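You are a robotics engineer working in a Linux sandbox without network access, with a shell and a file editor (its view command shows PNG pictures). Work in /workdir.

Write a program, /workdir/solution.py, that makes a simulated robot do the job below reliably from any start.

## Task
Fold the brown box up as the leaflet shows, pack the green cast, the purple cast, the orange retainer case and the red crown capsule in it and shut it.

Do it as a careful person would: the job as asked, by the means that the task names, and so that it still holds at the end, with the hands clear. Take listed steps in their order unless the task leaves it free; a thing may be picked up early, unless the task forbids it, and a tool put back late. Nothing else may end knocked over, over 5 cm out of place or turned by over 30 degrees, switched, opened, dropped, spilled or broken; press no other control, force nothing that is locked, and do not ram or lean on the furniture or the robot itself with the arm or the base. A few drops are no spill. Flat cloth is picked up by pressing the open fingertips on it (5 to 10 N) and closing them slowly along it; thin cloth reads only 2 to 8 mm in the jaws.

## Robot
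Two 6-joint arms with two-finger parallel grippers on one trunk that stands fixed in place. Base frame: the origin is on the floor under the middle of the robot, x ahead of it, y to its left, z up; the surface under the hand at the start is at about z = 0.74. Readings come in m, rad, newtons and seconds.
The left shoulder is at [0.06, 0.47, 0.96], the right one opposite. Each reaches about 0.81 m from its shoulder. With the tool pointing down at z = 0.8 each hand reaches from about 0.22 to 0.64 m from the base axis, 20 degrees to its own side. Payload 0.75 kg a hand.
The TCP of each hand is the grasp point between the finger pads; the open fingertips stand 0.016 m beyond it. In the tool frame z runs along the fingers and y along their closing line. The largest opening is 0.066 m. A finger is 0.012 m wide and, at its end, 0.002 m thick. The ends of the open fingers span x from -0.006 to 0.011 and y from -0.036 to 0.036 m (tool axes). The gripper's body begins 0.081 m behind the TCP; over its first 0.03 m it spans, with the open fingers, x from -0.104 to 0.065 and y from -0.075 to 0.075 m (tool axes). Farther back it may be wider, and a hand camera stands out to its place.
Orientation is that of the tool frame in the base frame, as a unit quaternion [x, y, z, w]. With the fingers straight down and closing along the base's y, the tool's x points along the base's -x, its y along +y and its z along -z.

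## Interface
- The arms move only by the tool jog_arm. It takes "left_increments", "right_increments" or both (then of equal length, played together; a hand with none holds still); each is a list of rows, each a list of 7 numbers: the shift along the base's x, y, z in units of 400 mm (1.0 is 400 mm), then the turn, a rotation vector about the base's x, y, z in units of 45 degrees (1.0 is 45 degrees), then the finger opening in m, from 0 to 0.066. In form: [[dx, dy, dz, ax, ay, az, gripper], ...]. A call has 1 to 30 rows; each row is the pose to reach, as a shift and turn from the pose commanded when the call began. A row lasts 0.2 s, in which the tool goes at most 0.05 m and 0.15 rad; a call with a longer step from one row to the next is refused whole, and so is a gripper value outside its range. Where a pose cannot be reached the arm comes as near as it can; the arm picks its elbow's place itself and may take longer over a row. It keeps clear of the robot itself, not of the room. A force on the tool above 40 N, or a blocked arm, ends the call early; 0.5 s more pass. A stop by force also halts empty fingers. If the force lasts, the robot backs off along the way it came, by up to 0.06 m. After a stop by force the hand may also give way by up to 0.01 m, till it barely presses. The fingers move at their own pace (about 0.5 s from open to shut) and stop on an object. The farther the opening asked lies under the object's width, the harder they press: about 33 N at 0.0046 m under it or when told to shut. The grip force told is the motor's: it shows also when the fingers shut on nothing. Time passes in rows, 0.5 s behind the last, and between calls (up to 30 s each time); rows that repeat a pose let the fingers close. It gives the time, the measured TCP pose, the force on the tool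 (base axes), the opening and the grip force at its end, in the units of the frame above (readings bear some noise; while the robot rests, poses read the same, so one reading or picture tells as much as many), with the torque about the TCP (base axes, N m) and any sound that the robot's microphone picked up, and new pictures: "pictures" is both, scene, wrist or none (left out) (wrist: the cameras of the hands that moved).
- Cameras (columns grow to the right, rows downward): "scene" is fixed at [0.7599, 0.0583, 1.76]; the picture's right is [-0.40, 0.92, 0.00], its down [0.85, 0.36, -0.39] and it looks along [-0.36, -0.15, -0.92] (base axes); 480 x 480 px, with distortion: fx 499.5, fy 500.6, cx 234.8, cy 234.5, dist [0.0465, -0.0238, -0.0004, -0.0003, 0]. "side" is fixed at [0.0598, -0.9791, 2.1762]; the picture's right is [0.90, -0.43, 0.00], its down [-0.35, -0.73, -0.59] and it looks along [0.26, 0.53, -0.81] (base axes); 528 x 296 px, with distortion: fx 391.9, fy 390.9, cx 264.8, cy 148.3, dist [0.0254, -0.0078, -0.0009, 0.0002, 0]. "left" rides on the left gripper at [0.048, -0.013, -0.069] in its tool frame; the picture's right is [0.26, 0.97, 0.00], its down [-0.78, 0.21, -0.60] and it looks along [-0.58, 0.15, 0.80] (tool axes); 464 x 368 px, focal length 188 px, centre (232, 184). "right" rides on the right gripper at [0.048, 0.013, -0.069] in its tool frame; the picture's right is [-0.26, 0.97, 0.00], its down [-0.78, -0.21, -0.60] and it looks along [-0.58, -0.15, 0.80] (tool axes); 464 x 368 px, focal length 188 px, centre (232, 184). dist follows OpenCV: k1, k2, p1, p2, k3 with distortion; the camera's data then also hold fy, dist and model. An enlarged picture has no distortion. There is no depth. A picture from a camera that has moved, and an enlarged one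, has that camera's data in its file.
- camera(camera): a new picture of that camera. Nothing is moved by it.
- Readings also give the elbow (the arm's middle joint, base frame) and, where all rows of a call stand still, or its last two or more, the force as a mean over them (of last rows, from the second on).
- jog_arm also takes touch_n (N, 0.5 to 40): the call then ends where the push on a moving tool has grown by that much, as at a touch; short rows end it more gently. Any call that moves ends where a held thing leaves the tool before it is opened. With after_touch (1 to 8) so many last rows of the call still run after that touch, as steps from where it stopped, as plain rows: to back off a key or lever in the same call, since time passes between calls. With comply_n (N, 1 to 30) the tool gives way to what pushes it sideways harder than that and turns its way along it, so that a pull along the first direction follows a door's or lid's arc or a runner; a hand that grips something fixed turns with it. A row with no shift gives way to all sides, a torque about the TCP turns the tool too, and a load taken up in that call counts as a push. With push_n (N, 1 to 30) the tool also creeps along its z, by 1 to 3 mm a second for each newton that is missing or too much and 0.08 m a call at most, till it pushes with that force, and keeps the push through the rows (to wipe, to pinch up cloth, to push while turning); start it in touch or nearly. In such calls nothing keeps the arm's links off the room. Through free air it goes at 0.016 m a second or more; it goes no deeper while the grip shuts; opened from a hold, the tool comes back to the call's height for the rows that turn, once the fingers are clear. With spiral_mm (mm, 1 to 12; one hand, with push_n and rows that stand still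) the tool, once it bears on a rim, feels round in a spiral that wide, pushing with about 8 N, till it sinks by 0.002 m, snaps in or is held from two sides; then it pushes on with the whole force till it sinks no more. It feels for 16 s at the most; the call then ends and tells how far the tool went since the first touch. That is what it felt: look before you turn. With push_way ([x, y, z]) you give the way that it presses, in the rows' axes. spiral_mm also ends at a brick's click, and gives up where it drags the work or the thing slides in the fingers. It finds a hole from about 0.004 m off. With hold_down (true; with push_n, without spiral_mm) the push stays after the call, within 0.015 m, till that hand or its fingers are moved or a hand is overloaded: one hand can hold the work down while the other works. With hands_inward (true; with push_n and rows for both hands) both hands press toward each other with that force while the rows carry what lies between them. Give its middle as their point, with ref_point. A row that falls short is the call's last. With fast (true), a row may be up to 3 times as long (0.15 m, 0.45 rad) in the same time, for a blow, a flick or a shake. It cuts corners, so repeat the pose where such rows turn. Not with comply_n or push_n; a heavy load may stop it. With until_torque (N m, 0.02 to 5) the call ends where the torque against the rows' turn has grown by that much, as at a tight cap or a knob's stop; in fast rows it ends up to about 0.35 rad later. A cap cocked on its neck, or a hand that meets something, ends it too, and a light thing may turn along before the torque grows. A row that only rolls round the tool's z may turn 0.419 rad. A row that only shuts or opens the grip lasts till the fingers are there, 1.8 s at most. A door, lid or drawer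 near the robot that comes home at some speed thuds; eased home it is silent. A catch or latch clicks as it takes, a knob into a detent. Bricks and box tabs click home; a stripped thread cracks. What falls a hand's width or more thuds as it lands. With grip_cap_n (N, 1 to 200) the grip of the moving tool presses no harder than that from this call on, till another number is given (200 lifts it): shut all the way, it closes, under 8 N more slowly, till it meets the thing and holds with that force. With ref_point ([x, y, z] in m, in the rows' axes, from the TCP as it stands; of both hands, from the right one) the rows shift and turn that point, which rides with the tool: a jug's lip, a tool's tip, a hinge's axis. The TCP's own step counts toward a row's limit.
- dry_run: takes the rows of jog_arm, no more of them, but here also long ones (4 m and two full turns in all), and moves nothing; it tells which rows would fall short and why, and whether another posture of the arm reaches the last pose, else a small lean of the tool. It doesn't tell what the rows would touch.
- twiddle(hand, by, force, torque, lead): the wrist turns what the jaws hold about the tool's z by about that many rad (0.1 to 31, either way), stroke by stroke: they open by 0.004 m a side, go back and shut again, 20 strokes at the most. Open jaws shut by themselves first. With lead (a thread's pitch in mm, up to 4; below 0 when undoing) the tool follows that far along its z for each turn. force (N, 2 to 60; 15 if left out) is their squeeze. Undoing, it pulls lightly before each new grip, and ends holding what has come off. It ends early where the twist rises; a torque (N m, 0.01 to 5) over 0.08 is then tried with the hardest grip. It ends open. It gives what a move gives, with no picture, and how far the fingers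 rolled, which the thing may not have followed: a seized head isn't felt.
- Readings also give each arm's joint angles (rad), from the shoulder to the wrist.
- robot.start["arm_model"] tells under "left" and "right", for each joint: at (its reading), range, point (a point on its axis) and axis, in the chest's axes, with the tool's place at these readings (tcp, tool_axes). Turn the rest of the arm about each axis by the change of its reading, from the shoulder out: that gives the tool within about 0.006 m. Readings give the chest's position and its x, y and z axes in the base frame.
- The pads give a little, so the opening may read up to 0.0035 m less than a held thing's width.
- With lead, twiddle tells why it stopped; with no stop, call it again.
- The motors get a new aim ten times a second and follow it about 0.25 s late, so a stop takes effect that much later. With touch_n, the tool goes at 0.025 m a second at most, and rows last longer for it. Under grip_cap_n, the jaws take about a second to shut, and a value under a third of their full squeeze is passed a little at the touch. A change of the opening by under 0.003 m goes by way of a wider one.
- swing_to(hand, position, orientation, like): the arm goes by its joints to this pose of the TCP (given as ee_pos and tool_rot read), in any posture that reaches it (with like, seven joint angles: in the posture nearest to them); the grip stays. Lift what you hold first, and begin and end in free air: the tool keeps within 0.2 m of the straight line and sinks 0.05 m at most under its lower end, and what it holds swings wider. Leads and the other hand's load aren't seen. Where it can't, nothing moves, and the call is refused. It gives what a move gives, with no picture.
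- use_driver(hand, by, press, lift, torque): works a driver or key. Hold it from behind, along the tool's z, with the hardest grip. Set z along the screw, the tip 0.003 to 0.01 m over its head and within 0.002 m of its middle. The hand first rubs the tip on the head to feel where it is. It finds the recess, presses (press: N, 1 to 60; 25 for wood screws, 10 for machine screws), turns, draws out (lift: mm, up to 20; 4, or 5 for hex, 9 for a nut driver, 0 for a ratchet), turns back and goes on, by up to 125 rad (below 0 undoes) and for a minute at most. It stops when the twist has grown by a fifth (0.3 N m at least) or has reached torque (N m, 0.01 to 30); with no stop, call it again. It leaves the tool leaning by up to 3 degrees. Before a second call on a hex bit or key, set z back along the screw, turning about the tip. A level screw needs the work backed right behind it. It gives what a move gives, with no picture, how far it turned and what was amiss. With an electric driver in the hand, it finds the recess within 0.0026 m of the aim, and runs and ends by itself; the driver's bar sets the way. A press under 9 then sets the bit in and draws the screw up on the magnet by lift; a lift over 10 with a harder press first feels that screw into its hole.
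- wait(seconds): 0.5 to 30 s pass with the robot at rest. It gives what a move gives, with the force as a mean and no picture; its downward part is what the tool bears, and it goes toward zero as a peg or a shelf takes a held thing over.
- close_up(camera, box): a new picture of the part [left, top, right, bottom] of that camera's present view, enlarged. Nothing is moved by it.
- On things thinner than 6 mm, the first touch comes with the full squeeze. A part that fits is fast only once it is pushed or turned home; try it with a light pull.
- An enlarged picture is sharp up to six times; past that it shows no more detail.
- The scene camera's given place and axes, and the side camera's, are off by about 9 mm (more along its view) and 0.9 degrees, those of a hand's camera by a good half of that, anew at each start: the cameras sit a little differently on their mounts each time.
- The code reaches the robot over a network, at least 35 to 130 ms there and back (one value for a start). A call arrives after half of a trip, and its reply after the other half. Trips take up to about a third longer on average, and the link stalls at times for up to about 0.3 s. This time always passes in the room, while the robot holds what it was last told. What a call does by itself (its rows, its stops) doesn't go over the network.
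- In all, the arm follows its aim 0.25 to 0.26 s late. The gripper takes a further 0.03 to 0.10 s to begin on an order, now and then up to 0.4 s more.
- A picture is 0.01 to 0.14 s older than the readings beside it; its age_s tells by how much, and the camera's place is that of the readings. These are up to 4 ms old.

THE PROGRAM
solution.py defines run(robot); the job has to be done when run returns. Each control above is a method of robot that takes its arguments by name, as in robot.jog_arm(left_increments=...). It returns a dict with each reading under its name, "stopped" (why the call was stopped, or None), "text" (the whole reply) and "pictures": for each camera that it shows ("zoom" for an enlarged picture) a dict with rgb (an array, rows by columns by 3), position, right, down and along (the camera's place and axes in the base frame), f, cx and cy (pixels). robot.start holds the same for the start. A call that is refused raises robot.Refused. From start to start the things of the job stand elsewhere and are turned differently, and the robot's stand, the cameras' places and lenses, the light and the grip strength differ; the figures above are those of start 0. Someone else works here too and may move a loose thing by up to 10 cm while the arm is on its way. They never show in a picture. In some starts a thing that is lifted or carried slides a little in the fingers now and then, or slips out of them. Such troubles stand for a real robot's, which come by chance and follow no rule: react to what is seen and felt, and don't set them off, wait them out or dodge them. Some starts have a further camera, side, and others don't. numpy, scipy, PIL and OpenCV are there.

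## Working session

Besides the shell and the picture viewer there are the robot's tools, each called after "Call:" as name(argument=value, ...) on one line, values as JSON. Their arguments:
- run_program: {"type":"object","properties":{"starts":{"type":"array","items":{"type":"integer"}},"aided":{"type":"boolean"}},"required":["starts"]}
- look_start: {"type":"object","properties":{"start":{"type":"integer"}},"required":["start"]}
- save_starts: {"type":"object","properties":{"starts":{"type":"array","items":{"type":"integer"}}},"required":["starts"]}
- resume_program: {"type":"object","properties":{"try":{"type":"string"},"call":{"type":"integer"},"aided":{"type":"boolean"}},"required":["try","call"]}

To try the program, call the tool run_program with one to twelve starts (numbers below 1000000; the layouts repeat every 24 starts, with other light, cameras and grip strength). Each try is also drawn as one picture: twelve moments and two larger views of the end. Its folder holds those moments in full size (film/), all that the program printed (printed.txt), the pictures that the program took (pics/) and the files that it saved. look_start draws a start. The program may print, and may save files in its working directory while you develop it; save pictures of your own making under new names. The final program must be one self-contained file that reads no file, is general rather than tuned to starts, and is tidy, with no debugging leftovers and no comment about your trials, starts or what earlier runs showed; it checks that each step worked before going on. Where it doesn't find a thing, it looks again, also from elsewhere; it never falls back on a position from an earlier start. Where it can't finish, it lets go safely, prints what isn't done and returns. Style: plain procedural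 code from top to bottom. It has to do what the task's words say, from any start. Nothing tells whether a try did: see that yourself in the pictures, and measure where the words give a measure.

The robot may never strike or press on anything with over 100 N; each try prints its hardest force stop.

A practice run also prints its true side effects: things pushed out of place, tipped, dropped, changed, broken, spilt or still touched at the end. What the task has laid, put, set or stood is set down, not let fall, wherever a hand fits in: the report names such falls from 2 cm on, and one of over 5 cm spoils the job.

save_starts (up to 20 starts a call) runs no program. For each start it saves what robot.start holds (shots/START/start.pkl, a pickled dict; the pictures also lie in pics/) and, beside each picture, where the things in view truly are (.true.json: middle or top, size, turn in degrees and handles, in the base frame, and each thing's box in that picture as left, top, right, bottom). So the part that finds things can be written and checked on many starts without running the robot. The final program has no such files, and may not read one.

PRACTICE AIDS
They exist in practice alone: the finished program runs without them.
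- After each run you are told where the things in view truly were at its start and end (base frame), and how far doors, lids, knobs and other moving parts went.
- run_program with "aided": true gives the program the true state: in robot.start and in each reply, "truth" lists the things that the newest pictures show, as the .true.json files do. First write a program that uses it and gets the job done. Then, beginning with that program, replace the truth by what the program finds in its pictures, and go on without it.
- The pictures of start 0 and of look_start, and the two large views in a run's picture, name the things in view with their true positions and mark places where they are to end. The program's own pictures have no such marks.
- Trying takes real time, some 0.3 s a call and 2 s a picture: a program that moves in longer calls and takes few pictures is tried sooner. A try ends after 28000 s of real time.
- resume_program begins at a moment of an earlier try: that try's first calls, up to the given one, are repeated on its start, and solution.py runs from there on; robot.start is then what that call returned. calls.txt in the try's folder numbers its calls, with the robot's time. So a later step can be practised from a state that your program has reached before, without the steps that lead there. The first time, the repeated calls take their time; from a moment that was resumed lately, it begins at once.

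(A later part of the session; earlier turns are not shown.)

```bash
cd /workdir && for s in 24 25 26 27 29 31 32 33 36 39 45; do echo $s $(sed -n '/## fold the flap/,$p' runs/048_start$s/log.txt | grep '   look\|refine\|=> True.*flap=5' | sed 's/^ *\(.\).*d(\([-0-9]* [-0-9]*\) .*/\1(\2)/' | tr '\n' ' ') $(sed -n '/## pack the green/,$p' runs/048_start$s/log.txt | grep -m4 set_down | grep -o '@\[[^]]*\]' | tr -s ' ' | tr '\n' ' '); done; grep 'calibrate' runs/048_start33/log.txt | sed 's/.*) \[/[/'; grep '=>' runs/048_start33/log.txt | grep -o 'd([^)]*)' | tr '\n' ' '
```

```text
24 =(6 1) l(6 1) r(6 1) l(6 -3) r(6 -3) l(7 -3) r(7 -3) l(7 -3) r(7 -4) l(7 -4) r(7 -8) @[-39 34 17] @[43 40 17] @[-33 -26 23] @[ 41 -28 14]
25 =(-0 -1) l(-0 -1) r(-0 -1) l(0 -3) r(0 -3) l(-1 -4) r(-1 -4) l(-0 -4) r(-0 -4) l(-0 -4) r(-0 -9) @[-41 33 17] @[38 34 17] @[-40 -32 16] @[ 38 -31 14]
26 =(6 0) l(6 0) r(6 -0) l(6 -2) r(6 -2) l(6 -2) r(6 -2) l(6 -3) r(6 -4) l(6 -4) r(6 0) @[-34 37 17] @[41 34 17] @[-35 -32 16] @[ 43 -28 14]
27 =(5 5) l(5 5) r(5 4) l(5 1) r(5 1) l(4 0) r(4 0) l(4 0) r(4 0) l(4 -0) r(4 -4) @[-38 36 17] @[40 43 17] @[-32 -21 23] @[ 43 -24 14]
29 =(-0 -5) l(-0 -5) r(-0 -5) l(-1 -5) r(-1 -7) l(-1 -5) r(-1 -8) l(-1 -5) r(-1 -8) l(-1 -5) r(-1 -5) @[-42 28 17] @[36 30 17] @[-38 -33 23] @[ 36 -32 14]
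31 =(6 1) l(6 1) r(6 1) l(6 1) r(6 0) l(6 -0) r(6 -2) l(6 -0) r(6 -2) l(6 -0) r(6 1) @[-34 38 17] @[44 38 17] @[-32 -27 16] @[ 42 -26 14]
32 =(-1 -2) l(-1 -2) r(-1 -2) l(-0 -2) r(-1 -3) l(-0 -2) r(-0 -4) l(-0 -2) r(-1 -4) l(-0 -2) r(-0 -2) @[-41 31 17] @[36 31 17] @[-40 -31 16] @[ 37 -35 14]
33 =(-11 0) l(-11 0) r(-10 0) l(-11 -0) r(-11 -1) l(-11 -0) r(-11 -1) l(-11 -0) r(-11 -2) l(-10 -0) r(-10 1) @[-52 35 17] @[25 36 17] @[-49 -29 16] @[ 26 -28 14]
36 =(-1 0) l(-1 0) r(-1 0) l(-1 0) r(-0 -0) l(-1 -0) r(-1 -0) l(-1 1) r(-1 1) l(-1 1) r(-1 1) @[-40 35 17] @[36 36 17] @[-39 -30 16] @[ 37 -27 14]
39 =(2 4) l(2 4) r(3 4) l(3 3) r(3 3) l(2 3) r(2 3) l(2 3) l(2 3) l(2 3) r(2 3) l(2 3) r(2 3) @[-37 37 17] @[39 39 17] @[-36 -28 16] @[ 39 -25 14]
45 =(-0 1) l(-0 1) r(-0 1) l(-1 1) r(-1 -1) l(-0 0) l(-0 0) r(-0 -1) l(-0 0) l(-0 0) l(-0 0) l(-0 0) l(-0 0) l(-0 0) r(-0 -1) l(-0 0) r(-0 -1) l(-0 0) r(-1 -1) l(-0 0) r(-0 1) @[-41 32 17] @[35 32 17] @[38 35 17] @[37 33 17]
[([-0.4, -0.1, 0.2], [-2.0, -0.0, 7.0]), ([-0.5, -0.3, 0.0], [4.0, 2.0, -1.0])] 
d(-11 1 0.5) d(-11 1 0.2) d(-10 1 0.5) d(-10 1 -0.1) d(-11 1 0.1) d(-12 2 0.1) d(-11 1 0.2) d(-11 1 0.2) d(-12 -2 0.4) d(-11 0 0.1) d(-10 1 0.2) d(-11 -3 0.2) d(-10 -1 0.3) d(-11 0 0.5) d(-13 0 0.6) d(-11 -1 0.1) d(-11 -1 0.2) d(-11 -2 0.0) d(-10 0 0.2) 
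```

```bash
cd /workdir && wc -l src/*.py && cat src/a_arm.py src/b_box.py
```

```text
  250 src/a_arm.py
   93 src/b_box.py
  239 src/c_see.py
   89 src/c_things.py
  202 src/d_hands.py
  147 src/e_find.py
  188 src/f_fold.py
  103 src/g_pack.py
   63 src/h_shut.py
   40 src/i_run.py
 1414 total
"""Fold a flat mailer blank into a box, pack four dental items in it and shut it."""
import cv2
import numpy as np
from scipy.optimize import least_squares
from scipy.spatial.transform import Rotation

HANDS = ("left", "right")
OPEN = 0.066
TABLE = 0.74
UP = np.array([0.0, 0.0, 1.0])

# What the program knows at present: the robot, its last reply, both arms and the box.
now = {}


class Trouble(Exception):
    """A step has not worked."""


def check(condition, complaint):
    if not condition:
        raise Trouble(complaint)


# ---------------------------------------------------------------- arm geometry
# A pose is (point, axes). The point of a hand is midway between the ends of its fingers.

SHOULDER = {"left": np.array([0.06, 0.47, 0.96]), "right": np.array([0.06, -0.47, 0.96])}
UPPER, CRANK, FORE, WRIST = np.hypot(0.06, 0.3), np.arctan2(0.06, 0.3), 0.3, 0.2
TIP = np.array([0.003, 0.0, 0.016])
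REACH = 0.597
STIFFNESS = np.array([170.0, 170.0, 250.0, 80.0, 80.0, 20.0])
FRICTION = np.array([0.003, 0.020, 0.008, 0.003, 0.004, 0.003])


def rx(degrees):
    c, s = np.cos(np.radians(degrees)), np.sin(np.radians(degrees))
    return np.array([[1, 0, 0], [0, c, -s], [0, s, c]])


def ry(degrees):
    c, s = np.cos(np.radians(degrees)), np.sin(np.radians(degrees))
    return np.array([[c, 0, s], [0, 1, 0], [-s, 0, c]])


def rz(degrees):
    c, s = np.cos(np.radians(degrees)), np.sin(np.radians(degrees))
    return np.array([[c, -s, 0], [s, c, 0], [0, 0, 1]])


def turn(vector):
    return Rotation.from_rotvec(vector).as_matrix()


def turn_between(first, second):
    return Rotation.from_matrix(second @ first.T).as_rotvec()


def aim(heading, tilt, roll):
    """Tool axes: pointing down, leant by tilt towards heading, closing line turned by roll."""
    return rz(heading) @ ry(-tilt) @ rz(roll - heading) @ np.diag([-1.0, 1.0, -1.0])


def forward(hand, q):
    d = np.degrees(q)
    waist = rz(d[0])
    fore = waist @ ry(d[1] + d[2])
    axes = fore @ rz(d[3]) @ ry(d[4]) @ rz(d[5])
    wrist = SHOULDER[hand] + UPPER * (waist @ ry(d[1]))[:, 2] + FORE * fore[:, 2]
    return wrist + axes @ (TIP + WRIST * UP), axes


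def wrist_offset(hand, pose):
    return pose[0] - pose[1] @ (TIP + WRIST * UP) - SHOULDER[hand]


def inverse(hand, pose):
    w = wrist_offset(hand, pose)
    bend = np.arccos(np.clip((w @ w - UPPER ** 2 - FORE ** 2) / (2 * UPPER * FORE), -1, 0.9995))
    waist = np.arctan2(w[1], w[0])
    lift = np.arctan2(np.hypot(w[0], w[1]), w[2])
    lift -= np.arctan2(FORE * np.sin(bend), UPPER + FORE * np.cos(bend))
    m = (rz(np.degrees(waist)) @ ry(np.degrees(lift + bend))).T @ pose[1]
    return np.array([waist, lift, bend, np.arctan2(m[1, 2], m[0, 2]),
                     np.arccos(np.clip(m[2, 2], -1, 1)), np.arctan2(m[2, 1], -m[2, 0])])


def reachable(hand, pose, margin=0.0):
    q = inverse(hand, pose)
    return (np.linalg.norm(wrist_offset(hand, pose)) < REACH - margin
            and q[1] < 1.39 and q[4] < 2.17 - 5 * margin and abs(q[5]) < 3.0)


def jacobian(hand, q):
    point = forward(hand, q)[0]
    return np.stack([(forward(hand, q + 1e-5 * e)[0] - point) / 1e-5 for e in np.eye(6)], 1)


def sag(q):
    """How far each joint hangs beyond its command."""
    return np.array([0, 0.010 + 0.022 * np.sin(q[1]), 0.007, 0, 0, 0])


# ---------------------------------------------------------------- motion

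def read_pose(hand):
    axes = Rotation.from_quat(now["reply"][hand + "_tool_rot"]).as_matrix()
    return np.array(now["reply"][hand + "_ee_pos"]) + axes @ TIP, axes


def read_joints(hand):
    return inverse(hand, read_pose(hand))


def where(hand):
    """The hand's pose with the calibrated joint offsets taken into account."""
    return forward(hand, read_joints(hand) + now[hand]["offset"])


def between(start, end, step=0.035, count=None):
    spin = turn_between(start[1], end[1])
    length = max(np.linalg.norm(end[0] - start[0]) / step, np.linalg.norm(spin) / min(0.11, 8 * step))
    count = count or max(1, int(np.ceil(length)))
    return [(start[0] + (end[0] - start[0]) * t, turn(spin * t) @ start[1])
            for t in np.arange(1, count + 1) / count]


def through(hand, poses, step=0.035):
    """Rows from where the hand is through the given poses."""
    path, last = [], where(hand)
    for pose in poses:
        path += between(last, pose, step)
        last = pose
    return path


def commands(hand, path, force):
    """Poses to command so that the soft, sticky joints follow the path and exert the force."""
    wanted = np.array([read_joints(hand)] + [inverse(hand, pose) - now[hand]["offset"] for pose in path])
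    way, anchor, result = np.zeros(6), wanted[0].copy(), []
    for i, q in enumerate(wanted[1:]):
        moved = np.abs(q - anchor) > 0.0015
        way[moved], anchor[moved] = np.sign(q - anchor)[moved], q[moved]
        torque = jacobian(hand, q).T @ force[i]
        drag = np.where(np.abs(torque) > 0.5, np.sign(torque), way) if not way.any() else way
        result.append(forward(hand, q - sag(q) + FRICTION * drag + torque / STIFFNESS))
    return result


def send(orders, grips, **options):
    """Play commanded poses, in as many calls as they need."""
    rows = {hand: [now[hand]["command"]] for hand in orders}
    widths = {hand: [] for hand in orders}
    for i in range(max(map(len, orders.values()))):
        goals = {hand: poses[min(i, len(poses) - 1)] for hand, poses in orders.items()}
        count = 1 + int(max(max(np.linalg.norm(goal[0] - rows[hand][-1][0]) / 0.046,
                                np.linalg.norm(turn_between(rows[hand][-1][1], goal[1])) / 0.14)
                            for hand, goal in goals.items()))
        for hand, goal in goals.items():
            rows[hand] += between(rows[hand][-1], goal, count=count)
            widths[hand] += [grips[hand][min(i, len(grips[hand]) - 1)]] * count
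    for first in range(0, max(map(len, widths.values())), 30):
        arguments = {}
        for hand in orders:
            origin, axes = now[hand]["command"]
            part = list(zip(rows[hand][first + 1:first + 31], widths[hand][first:]))
            arguments[hand + "_increments"] = [
                np.r_[(p - r @ TIP - origin + axes @ TIP) / 0.4,
                      turn_between(axes, r) / (np.pi / 4), width].tolist() for (p, r), width in part]
            now[hand]["command"], now[hand]["grip"] = part[-1]
        now["reply"] = now["robot"].jog_arm(**arguments, **options)
        stopped = now["reply"]["stopped"] or ""
        if stopped or "out of reach" in now["reply"]["text"]:
            for hand in HANDS:
                if hand in orders or hand in stopped:
                    q = read_joints(hand)
                    share = 1 if "force" in stopped else 0.4
                    now[hand].update(command=forward(hand, q - share * sag(q)), sure=False)
            return False
    return True


def follow(paths, grips=None, forces=None, rest=0, **options):
    """Move one hand or both along paths of poses."""
    orders, widths = {}, {}
    for hand, path in paths.items():
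        check(all(reachable(hand, pose, -0.004) for pose in path), "a pose is out of the %s hand's reach" % hand)
        force = np.broadcast_to((forces or {}).get(hand, np.zeros(3)), (len(path), 3))
        orders[hand] = commands(hand, path, force)
        orders[hand] += orders[hand][-1:] * rest
        widths[hand] = np.atleast_1d((grips or {}).get(hand, now[hand]["grip"])).tolist()
    return send(orders, widths, **options)


def move(hand, poses, step=0.035, width=None, force=None, **options):
    return follow({hand: through(hand, poses, step)}, None if width is None else {hand: width},
                  None if force is None else {hand: force}, **options)


def ease(hand, force):
    """Stay in place with just this force, so that the joints' friction holds the hand."""
    q = read_joints(hand)
    order = forward(hand, q - sag(q) + jacobian(hand, q).T @ force / STIFFNESS)
    send({hand: [order] * 2}, {hand: [now[hand]["grip"]]})


def grip(hand, width, cap=200):
    """Open or shut the fingers where the hand is; gives the opening that they come to."""
    send({hand: [now[hand]["command"]] * 2}, {hand: [width]}, grip_cap_n=cap)
    return opening(hand)


def opening(hand):
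    return now["reply"][hand + "_gripper_width"]


def pause(seconds):
    now["reply"] = now["robot"].wait(seconds=seconds)


def swing(hand, pose):
    """Go by the joints to a pose in free air; this also makes the commanded pose known."""
    q = inverse(hand, pose)
    like = np.r_[q[0], q[1] - CRANK, 0, q[2] + CRANK, q[3:]]
    like[[0, 4, 6]] *= 1 if hand == "right" else -1
    now["reply"] = now["robot"].swing_to(
        hand=hand, position=(pose[0] - pose[1] @ TIP).tolist(),
        orientation=Rotation.from_matrix(pose[1]).as_quat().tolist(), like=like.tolist())
    now[hand].update(command=pose, sure=True)


def park_pose(hand):
    side = 1 if hand == "left" else -1
    return np.array([0.27, 0.42 * side, 0.98]), aim(0, 0, 0)


def begin(robot):
    now.update(robot=robot, reply=robot.start, angles={}, box=np.array([0.4, 0.0, 0.0]),
               scene={"picture": dict(robot.start["pictures"]["scene"], camera="scene")})
    for hand in HANDS:
        point, axes = read_pose(hand)
        lens, lens_axes = given_pose(robot.start["pictures"][hand])
        now[hand] = {"command": (point, axes), "sure": False, "grip": min(opening(hand), OPEN), "press": 0,
                     "lens": (axes.T @ (lens - point), axes.T @ lens_axes)}
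    forget_calibration()


def forget_calibration():
    for camera in HANDS + ("scene",):
        now[camera].update(offset=np.zeros(6), mount=np.zeros(6))

# ---------------------------------------------------------------- the box
# Box axes: x across the base, y from the front wall to the lid, z up from the table.
# The near side is at -x and the far side at +x. Angles are 0 when flat and 90 when shut.

CARD = 0.003
PANELS = {}
SIDES = {-1: "near", 1: "far"}


def add_panel(name, parent, pivot, axis, corners):
    """A convex piece of card; pivot and corners are millimetres on the flat blank."""
    corners = cv2.convexHull(np.array(corners, "f4"))[:, 0].astype(float) / 1000
    points, tangents, normals, limits = [], [], [-UP, UP], [0, CARD]
    for a, b in zip(corners, np.roll(corners, -1, 0)):
        length = np.linalg.norm(b - a)
        along = (b - a) / length
        normals.append([along[1], -along[0], 0])
        limits.append(along[1] * a[0] - along[0] * a[1])
        for s in np.arange(0.003, length - 0.002, 0.004) if length > 0.009 else []:
            points += [[*(a + along * s), 0], [*(a + along * s), CARD]]
            tangents += [[*along, 0]] * 2
    PANELS[name] = {"parent": parent, "pivot": np.r_[np.array(pivot) / 1000, CARD / 2], "axis": np.r_[axis, 0],
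                    "corners": corners, "points": np.reshape(points, (-1, 3)),
                    "tangents": np.reshape(tangents, (-1, 3)), "normals": np.array(normals), "limits": np.array(limits)}


def both(corners):
    return corners + [(-x, y) for x, y in corners]


add_panel("base", None, (0, 0), (1, 0), both([(91.5, 81.6), (91.5, -81.6)]))
add_panel("front wall", "base", (0, -81.6), (-1, 0), both([(93, -81.6), (93, -126.5)]))
add_panel("wall top", "front wall", (0, -126.5), (-1, 0), both([(89.2, -126.5), (89.2, -133.3)]))
add_panel("inner wall", "wall top", (0, -133.3), (-1, 0), both([(89.2, -133.3), (86, -177)]))
add_panel("back wall", "base", (0, 81.6), (1, 0), both([(92, 81.6), (92, 126.5)]))
add_panel("lid", "back wall", (0, 126.5), (1, 0), both([(87.8, 126.5), (87.8, 281)]))
add_panel("flap", "lid", (0, 280.3), (1, 0), both([(82.8, 280.3), (70.9, 318.2)]))
for sign, word in SIDES.items():
    for title, holder, hinge, way, shape in (
            ("side", "base", (91.5, 0), (0, -sign), [(91.5, 79.4), (136.7, 79.4), (136.7, -79.4), (91.5, -79.4)]),
            ("front ear", word + " side", (0, -78.2), (-1, 0),
             [(94.7, -78.2), (135, -78.2), (135, -117.5), (124.9, -137.4), (94.7, -137.4)]),
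            ("back ear", word + " side", (0, 78.2), (1, 0),
             [(94.8, 78.2), (135, 78.2), (135, 111.2), (124.9, 131), (94.8, 131)]),
            ("wing", "lid", (86.7, 0), (0, -sign),
             [(86.7, 133), (94.8, 135.4), (102.1, 139.7), (110, 148.3), (117, 159.4), (124.4, 173.8),
              (124.4, 260), (86.7, 275)]),
            ("tab", "inner wall", (0, -177), (-1, 0), [(32.8, -177), (34.6, -180), (66.3, -180), (67.9, -177)])):
        add_panel(word + " " + title, holder, (sign * hinge[0], hinge[1]), way, [(sign * x, y) for x, y in shape])


def box_pose(place=None):
    x, y, yaw = now["box"] if place is None else place
    return np.array([x, y, TABLE]), rz(np.degrees(yaw))


def at(x, y, z):
    """A point given in box axes, in the base frame."""
    origin, axes = box_pose()
    return origin + axes @ np.array([x, y, z])


def panel_poses(place=None, angles=None):
    """For each panel, the pose that carries its points on the flat blank to where they are."""
    angles = {**now["angles"], **(angles or {})}
    poses = {None: box_pose(place)}
    for name, panel in PANELS.items():
        origin, axes = poses[panel["parent"]]
        bent = axes @ turn(np.radians(angles.get(name, 0)) * panel["axis"])
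        poses[name] = origin + (axes - bent) @ panel["pivot"], bent
    del poses[None]
    return poses


def cast_rays(poses, eye, targets):
    """How far along its way to each target a ray meets the box (1 is at the target), and on which face."""
    nearest, faces = np.full(len(targets), np.inf), np.full(len(targets), -1)
    for i, (name, (origin, axes)) in enumerate(poses.items()):
        normals = PANELS[name]["normals"] @ axes.T
        speed = (targets - eye) @ normals.T
        share = (PANELS[name]["limits"] - normals @ (eye - origin)) / np.where(speed == 0, 1e-12, speed)
        entries = np.where(speed < 0, share, 0)
        enter, leave = entries.max(1), np.where(speed >= 0, share, np.inf).min(1)
        hit = (enter < leave) & (enter < nearest)
        nearest[hit], faces[hit] = enter[hit], 16 * i + entries.argmax(1)[hit]
    return nearest, faces


def edge_points(poses, key="points"):
    """Samples along all edges of all panels, or the edges' directions there."""
    return np.vstack([PANELS[name][key] @ axes.T + origin * (key == "points") for name, (origin, axes) in poses.items()])
```

```bash
cd /workdir && cat src/d_hands.py src/e_find.py
```

```text
# ---------------------------------------------------------------- what the hands do
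# Points and tool axes given to these functions are in box axes; poses are in the base frame.

def placed(point, axes):
    return at(*point), box_pose()[1] @ axes


def in_box(point):
    origin, axes = box_pose()
    return axes.T @ (point - origin)


def raised(pose, height):
    return pose[0] + height * UP, pose[1]


def backed(pose, distance):
    return pose[0] - distance * pose[1][:, 2], pose[1]


def within_reach(hand, pose):
    """The pose, drawn towards the shoulder if it lies too far."""
    w = wrist_offset(hand, pose)
    return pose[0] - w * max(0, 1 - (REACH - 0.015) / np.linalg.norm(w)), pose[1]


def lean_for(hand, point):
    """Tool axes that lean away from the shoulder as far as the point needs."""
    reach = at(*point) - SHOULDER[hand]
    heading = np.degrees(np.arctan2(reach[1], reach[0]))
    tilt = np.degrees(np.arcsin(np.clip((np.hypot(*reach[:2]) - 0.56) / 0.216, 0.3, 0.7)))
    return box_pose()[1].T @ aim(heading, tilt, heading)


def travel(hand, pose, width, height=0.09):
    """Go up to a safe height, across, and down to the pose."""
    over = [within_reach(hand, raised(p, max(0, TABLE + height - p[0][2]))) for p in (where(hand), pose)]
    if not now[hand]["sure"]:
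        move(hand, over[:1], 0.025)
        swing(hand, read_pose(hand))
    first = through(hand, over[:1], 0.025)
    path = first + between(*over) + between(over[1], pose, 0.025)
    follow({hand: path}, {hand: [now[hand]["grip"]] * len(first) + [width]})


def press(hand, point, axes, force, pull=0):
    """Hold the card down with the shut fingers; a pull along it braces the soft arm against a push to come."""
    pose = placed(np.add(point, [0, 0, 0.006 * np.sqrt(1 - axes[2, 2] ** 2)]), axes)
    travel(hand, raised(pose, 0.01), 0.0)
    move(hand, [pose], 0.004)
    now[hand]["press"] = force
    forces = np.outer([0.4, 0.7, 1, 1], -force * UP) + np.outer([0, 0, 0, 1], box_pose()[1] @ (pull + np.zeros(3)))
    follow({hand: [where(hand)] * 4}, forces={hand: forces}, rest=1)


def release(hand):
    """Take the load off a hand before opening and lifting it, so that the box stays where it is."""
    pose, force, now[hand]["press"] = where(hand), now[hand]["press"], 0
    pinching = now[hand]["grip"] == 0 and opening(hand) > 0.0008
    rows = between(pose, within_reach(hand, backed(pose, 0.05) if pinching else raised(pose, 0.03)), 0.012)
    path = [pose] * (6 if pinching else 3) + rows
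    widths = [now[hand]["grip"]] * 3 + [min(OPEN, opening(hand) + 0.025) if pinching else now[hand]["grip"]]
    follow({hand: path}, {hand: widths}, {hand: np.outer(np.r_[0.6, 0.3, np.zeros(len(path) - 2)], -force * UP)})


def park(hand):
    """Let go, and take the hand out of the way over the top of the box."""
    if now[hand]["press"] or (now[hand]["grip"] == 0 and opening(hand) > 0.0008):
        release(hand)
    if np.linalg.norm(where(hand)[0] - park_pose(hand)[0]) > 0.03 or not now[hand]["sure"]:
        points = edge_points(panel_poses())
        passed = points[:, 1] < where(hand)[0][1] + 0.03 if hand == "right" else points[:, 1] > where(hand)[0][1] - 0.1
        travel(hand, park_pose(hand), OPEN, points[passed, 2].max(initial=TABLE + 0.04) + 0.05 - TABLE)


def drag(goal, contacts):
    """Drag the box to a new place with the hands pressing on it."""
    for hand, point in contacts.items():
        press(hand, point, lean_for(hand, point), 11)
    start = now["box"].copy()
    held = {hand: (in_box(where(hand)[0]), where(hand)[1]) for hand in contacts}
    count = 2 + int(np.abs((goal - start) * [1, 1, 0.15]).max() / 0.008)
    poses = [box_pose(start + (goal - start) * t) for t in np.arange(1, count + 1) / count]
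    paths = {hand: [(origin + turned @ point, axes) for origin, turned in poses]
             for hand, (point, axes) in held.items()}
    for pull in (5, 7, 9, 11):
        forces = {}
        for hand, path in paths.items():
            ways = np.diff([where(hand)[0]] + [point for point, _ in path], axis=0) * [1, 1, 0]
            forces[hand] = pull * ways / (np.linalg.norm(ways, axis=1, keepdims=True) + 1e-4) - 11 * UP
        follow(paths, forces=forces)
        paths = {hand: between(where(hand), path[-1], 0.005) for hand, path in paths.items()
                 if np.linalg.norm((where(hand)[0] - path[-1][0])[:2]) > 0.004}
        if not paths:
            break
    now["box"] = goal.copy()
    for hand in contacts:
        ease(hand, -8 * UP)
        now[hand]["press"] = 8
    for hand in contacts:
        release(hand)


def fingertip(hand, way):
    """Where the inner corner of the finger on the tool's +y (way 1) or -y (way -1) side is."""
    point, axes = where(hand)
    return in_box(point + axes[:, 1] * way * opening(hand) / 2)


def finger_at(point, axes, way, width):
    return placed(point - axes[:, 1] * way * width / 2, axes)


def polar(point, hinge):
    """Angle and radius of a point about a hinge: a point on it, the way at 0 degrees and the way at 90."""
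    out, up = (point - hinge[0]) @ hinge[1], (point - hinge[0]) @ hinge[2]
    return (np.degrees(np.arctan2(up, out)) + 60) % 360 - 60, np.hypot(out, up)


def on_arc(hinge, angle, radius):
    return hinge[0] + radius * (np.cos(np.radians(angle)) * hinge[1] + np.sin(np.radians(angle)) * hinge[2])


def catch_edge(hand, hinge, radius, axes):
    """Set the outer finger on the table beside an edge and slide it against the edge, or under it."""
    edge, outward = on_arc(hinge, 0, radius), hinge[1]
    travel(hand, finger_at(edge + 0.009 * outward + 0.016 * UP, axes, -1, OPEN), OPEN)
    move(hand, [finger_at(edge + 0.008 * outward, axes, -1, OPEN)], 0.004, force=-3 * UP)
    start = fingertip(hand, -1)
    end = start - outward * ((start - edge) @ outward + 0.001)
    move(hand, [finger_at(end, axes, -1, OPEN)], 0.003, force=-10 * box_pose()[1] @ outward - 7 * UP, rest=1)
    return polar(fingertip(hand, -1), hinge)


def sweep(hand, hinge, stages):
    """Lead the outer fingertip round a hinge; gives its angle and radius.

    A stage is the angle, the radius, the tool's axes, and the forces towards the hinge and round it.
    """
    path, forces, way = [], [], np.sign(stages[0][2][:, 1] @ hinge[1])
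    for (a0, r0, axes0, *f0), (a1, r1, axes1, *f1) in zip(stages, stages[1:]):
        spin, length = turn_between(axes0, axes1), np.hypot(np.radians(a1 - a0) * r1, r1 - r0)
        count = 1 + int(max(length / (0.004 + r1 / 60), np.linalg.norm(spin) / 0.06))
        for t in np.arange(1, count + 1) / count:
            angle, (inward, onward) = a0 + (a1 - a0) * t, np.add(f0, np.subtract(f1, f0) * t)
            path.append(finger_at(on_arc(hinge, angle, r0 + (r1 - r0) * t), turn(spin * t) @ axes0, way, opening(hand)))
            forces.append(box_pose()[1] @ (on_arc(hinge, angle + 90, onward) - on_arc(hinge, angle, inward)))
    follow({hand: path}, forces={hand: np.array(forces)})
    return polar(fingertip(hand, way), hinge)


def bend(hand, hinge, stages):
    """Sweep, push on until the last angle is reached, and stay there so that the crease sets."""
    goal, radius, axes, inward, onward = stages[-1]
    angle = sweep(hand, hinge, stages)[0]
    for _ in range(3):
        if angle > goal - 2.5:
            break
        onward += min(2.5, 0.7 + 0.2 * (goal - angle))
        angle = sweep(hand, hinge, [(angle, radius, axes, inward, onward), (goal, radius, axes, inward, onward)])[0]
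    ease(hand, box_pose()[1] @ (on_arc(hinge, angle + 90, 0.75 * onward) - hinge[0]))
    pause(14)


def lead(hand, stages):
    """Lead the inner fingertip along straight lines; a stage is its place, the tool's axes, opening and force."""
    path, widths, forces = [], [], []
    for first, second in zip(stages, stages[1:]):
        rows = between(first[:2], second[:2], 0.005)
        for t, (point, axes) in zip(np.arange(1, len(rows) + 1) / len(rows), rows):
            widths.append(first[2] + (second[2] - first[2]) * t)
            path.append(finger_at(point, axes, 1, widths[-1]))
            forces.append(box_pose()[1] @ (first[3] + (second[3] - first[3]) * t))
    follow({hand: path}, {hand: widths}, {hand: np.array(forces)})


def pinch(hand, pose, width, height=0.09):
    """Come along a panel from beyond its edge and shut the fingers on it."""
    travel(hand, backed(pose, 0.048), width, height)
    move(hand, [pose], 0.012)
    follow({hand: [pose] * 3}, {hand: 0.0}, grip_cap_n=200)
    check_pinch(hand)


def check_pinch(hand):
    check(0.0008 < opening(hand) < 0.014, "the %s hand has no hold of the card" % hand)


def on_panel(name, point, along, angles=None):
    """The pose of a hand that pinches a panel, from its point and its fingers' way on the flat blank."""
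    origin, axes = panel_poses(angles=angles)[name]
    along = along / np.linalg.norm(along)
    return origin + axes @ np.r_[point, CARD / 2], axes @ np.stack([np.cross(-UP, along), -UP, along], 1)


def spread(stages, count):
    """Rows of values that run evenly through the stages."""
    stages = np.array(stages, float)
    steps = np.linspace(0, len(stages) - 1, count * (len(stages) - 1) + 1)[1:]
    return np.stack([np.interp(steps, np.arange(len(stages)), column) for column in stages.T], 1)


# ---------------------------------------------------------------- finding and placing the box

# Views of the flat blank for the right hand: place over the base, heading, tilt, roll.
VIEWS = [((0.0, -0.03, 0.21), 50, 12, 60), ((0.0, -0.06, 0.13), 90, 30, 90), ((0.03, -0.09, 0.10), 130, 25, 100),
         ((-0.05, -0.05, 0.12), 10, 35, 60), ((-0.03, -0.08, 0.12), 50, 10, -10), ((0.0, -0.05, 0.14), 80, 35, 155)]
X, Y = np.eye(3)[:2]


def wide_views():
    """Pictures of the table: from the scene camera first, then from each hand."""
    yield take("scene")
    for hand, side in (("right", 1), ("left", -1)):
        travel(hand, (np.array([0.38, -0.3 * side, 1.08]), aim(0, 0, 90 * side)), OPEN)
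        picture = take(hand)
        park(hand)
        yield picture


def find_box(span=45):
    """Park the hands and search the table for the box; gives the picture that shows it."""
    for hand in HANDS:
        park(hand)
    for picture in wide_views():
        score, place = match_box(picture, now["box"], span)
        if score > 0.68:
            if (np.abs(place - now["box"]) > [0.008, 0.008, 0.06]).any():
                now["box"] = place
            return picture
    raise Trouble("the box is not to be seen")


def find_table_edge(picture):
    """How far ahead the table begins: the first place behind which all is bright."""
    xs = np.arange(0.14, 0.38, 0.002)
    red = from_above(picture, xs, np.arange(-0.15, 0.3, 0.01), TABLE)[..., 0]
    dark = red < 0.5 * np.percentile(red[-20:], 75)
    dark = cv2.morphologyEx(dark.astype("u1"), cv2.MORPH_OPEN, np.ones((3, 1)))
    edges = xs[::-1][dark[::-1].argmax(0)]
    edges = edges[edges < 0.35]
    return np.percentile(edges, 85) if len(edges) > 5 else 0.3


def survey():
    """Find the blank and calibrate both arms and all cameras on its outline."""
    forget_calibration()
    for hand in HANDS:
        swing(hand, park_pose(hand))
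    plain, tips = find_box(180), {}
    pictures = [overview()]
    for hand, side in (("right", 1), ("left", -1)):
        views = []
        for (x, y, z), heading, tilt, roll in VIEWS:
            point = at(0, 0.0 if side > 0 else 0.06, 0) + [x, y * side, z]
            pose = within_reach(hand, (point, aim(heading * side, tilt, roll * side)))
            if reachable(hand, pose):
                move(hand, [pose], width=OPEN, rest=1)
                pictures.append(take(hand))
                if len(views) < 3:
                    views.append(fingertip_views(hand, pictures[-1]))
        tips[hand] = find_fingertips(hand, pictures[-1], views)
        move(hand, [park_pose(hand)])
    pictures.append(overview())
    agreeing = calibrate(pictures, tips, (30, 24, 14, 8, 5, 4))
    check(min(agreeing) > 40 and 0.7 < agreeing[-1] / agreeing[0] < 1.4, "the pictures of the blank do not agree")
    check(all(np.abs(now[hand]["mount"][3:]).max() < 0.035 for hand in HANDS), "the fingertips are not seen rightly")
    now["edge"] = find_table_edge(plain)


def look():
    """Find the box afresh, with the hands out of the way."""
    picture = find_box()
    track([overview() if picture["camera"] == "scene" else picture], (), (18, 10, 5, 3))


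def inspect(back=0.0):
    """A picture of the box from the right hand, from in front and above."""
    pose = within_reach("right", placed((0, back - 0.16, 0.16), aim(90, 0, 90)))
    travel("right", pose, OPEN, 0.16)
    pause(0.5)
    return take("right")


def refine():
    """Make sure that the box which a hand holds is where it was thought to be, and note its small shift."""
    before = now["box"].copy()
    agreeing = sum(track([overview()], (), (10, 5, 3)).values())
    if agreeing < 40 or (np.abs(now["box"] - before) > [0.012, 0.012, 0.08]).any():
        now["box"] = before
        check(sum(track([take("left"), take("right")], (), (5, 3)).values()) > 40, "the box is not where it was")


def hold(hand, point, axes, force, pull=0):
    if now[hand]["press"] and np.linalg.norm(where(hand)[0] - at(*point)) > 0.02:
        release(hand)
    if not now[hand]["press"]:
        press(hand, point, axes, force, pull)
        refine()


def place_blank(x, y, yaw):
    """Drag the blank to where both hands reach what comes next."""
    goal, tolerance = np.array([x, y, np.radians(yaw)]), np.array([0.008, 0.01, 0.07])
    for attempt in range(4):
        if (np.abs(goal - now["box"]) < tolerance * (1 + 0.15 * attempt)).all():
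            return
        for hand in HANDS:
            park(hand)
        beyond = np.clip((goal - now["box"]) * (0.12 + 0.2 * attempt), -1.5 * tolerance, 1.5 * tolerance)
        drag(goal + beyond, {"right": (0, -0.11, CARD), "left": (0, 0.19, CARD)})
        look()
    check((np.abs(goal - now["box"]) < 2 * tolerance).all(), "the blank does not slide to its place")


def hold_front_wall(x=0.0):
    """Pinch the front wall with the right hand, this far from its middle, and press the box down."""
    pose = placed((x, -0.0782, 0.016), ry(220 * x) @ aim(90, 0, 0))
    if now["right"]["press"] and np.linalg.norm(where("right")[0] - pose[0]) > 0.02:
        release("right")
    if not now["right"]["press"]:
        pinch("right", pose, 0.035)
        move("right", [pose], force=-14 * UP)
        now["right"]["press"] = 14
        refine()


def tip_box(angles, force):
    """Tip the box about its front edge with the hand that holds the front wall."""
    poses = [placed(rx(max(0, angle - 6)) @ [0, 0.0048, 0.016] - 0.083 * Y, aim(90, angle, 0)) for angle in angles]
    move("right", poses, 0.008, force=-force * UP)
    now["right"]["press"] = force


def place_box():
    """Tow the box by its front wall to where the hands reach its back, its lid and all of its inside."""
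    goal, axes = np.array([max(0.385, now["edge"] + 0.075), -0.025, np.radians(-3)]), aim(90, 0, 0)
    for _ in range(2):
        if (np.abs(goal - now["box"]) < [0.012, 0.012, 0.052]).all():
            return
        for hand in HANDS:
            park(hand)
        pinch("right", placed((0, -0.0782, 0.016), axes), 0.035)
        point, now["box"] = in_box(where("right")[0]), goal.copy()
        move("right", [raised(where("right"), 0.003), raised(placed(point, axes), 0.003), placed(point, axes)], 0.008)
        look()
    check((np.abs(goal - now["box"]) < [0.02, 0.02, 0.09]).all(), "the box does not slide to its place")
```

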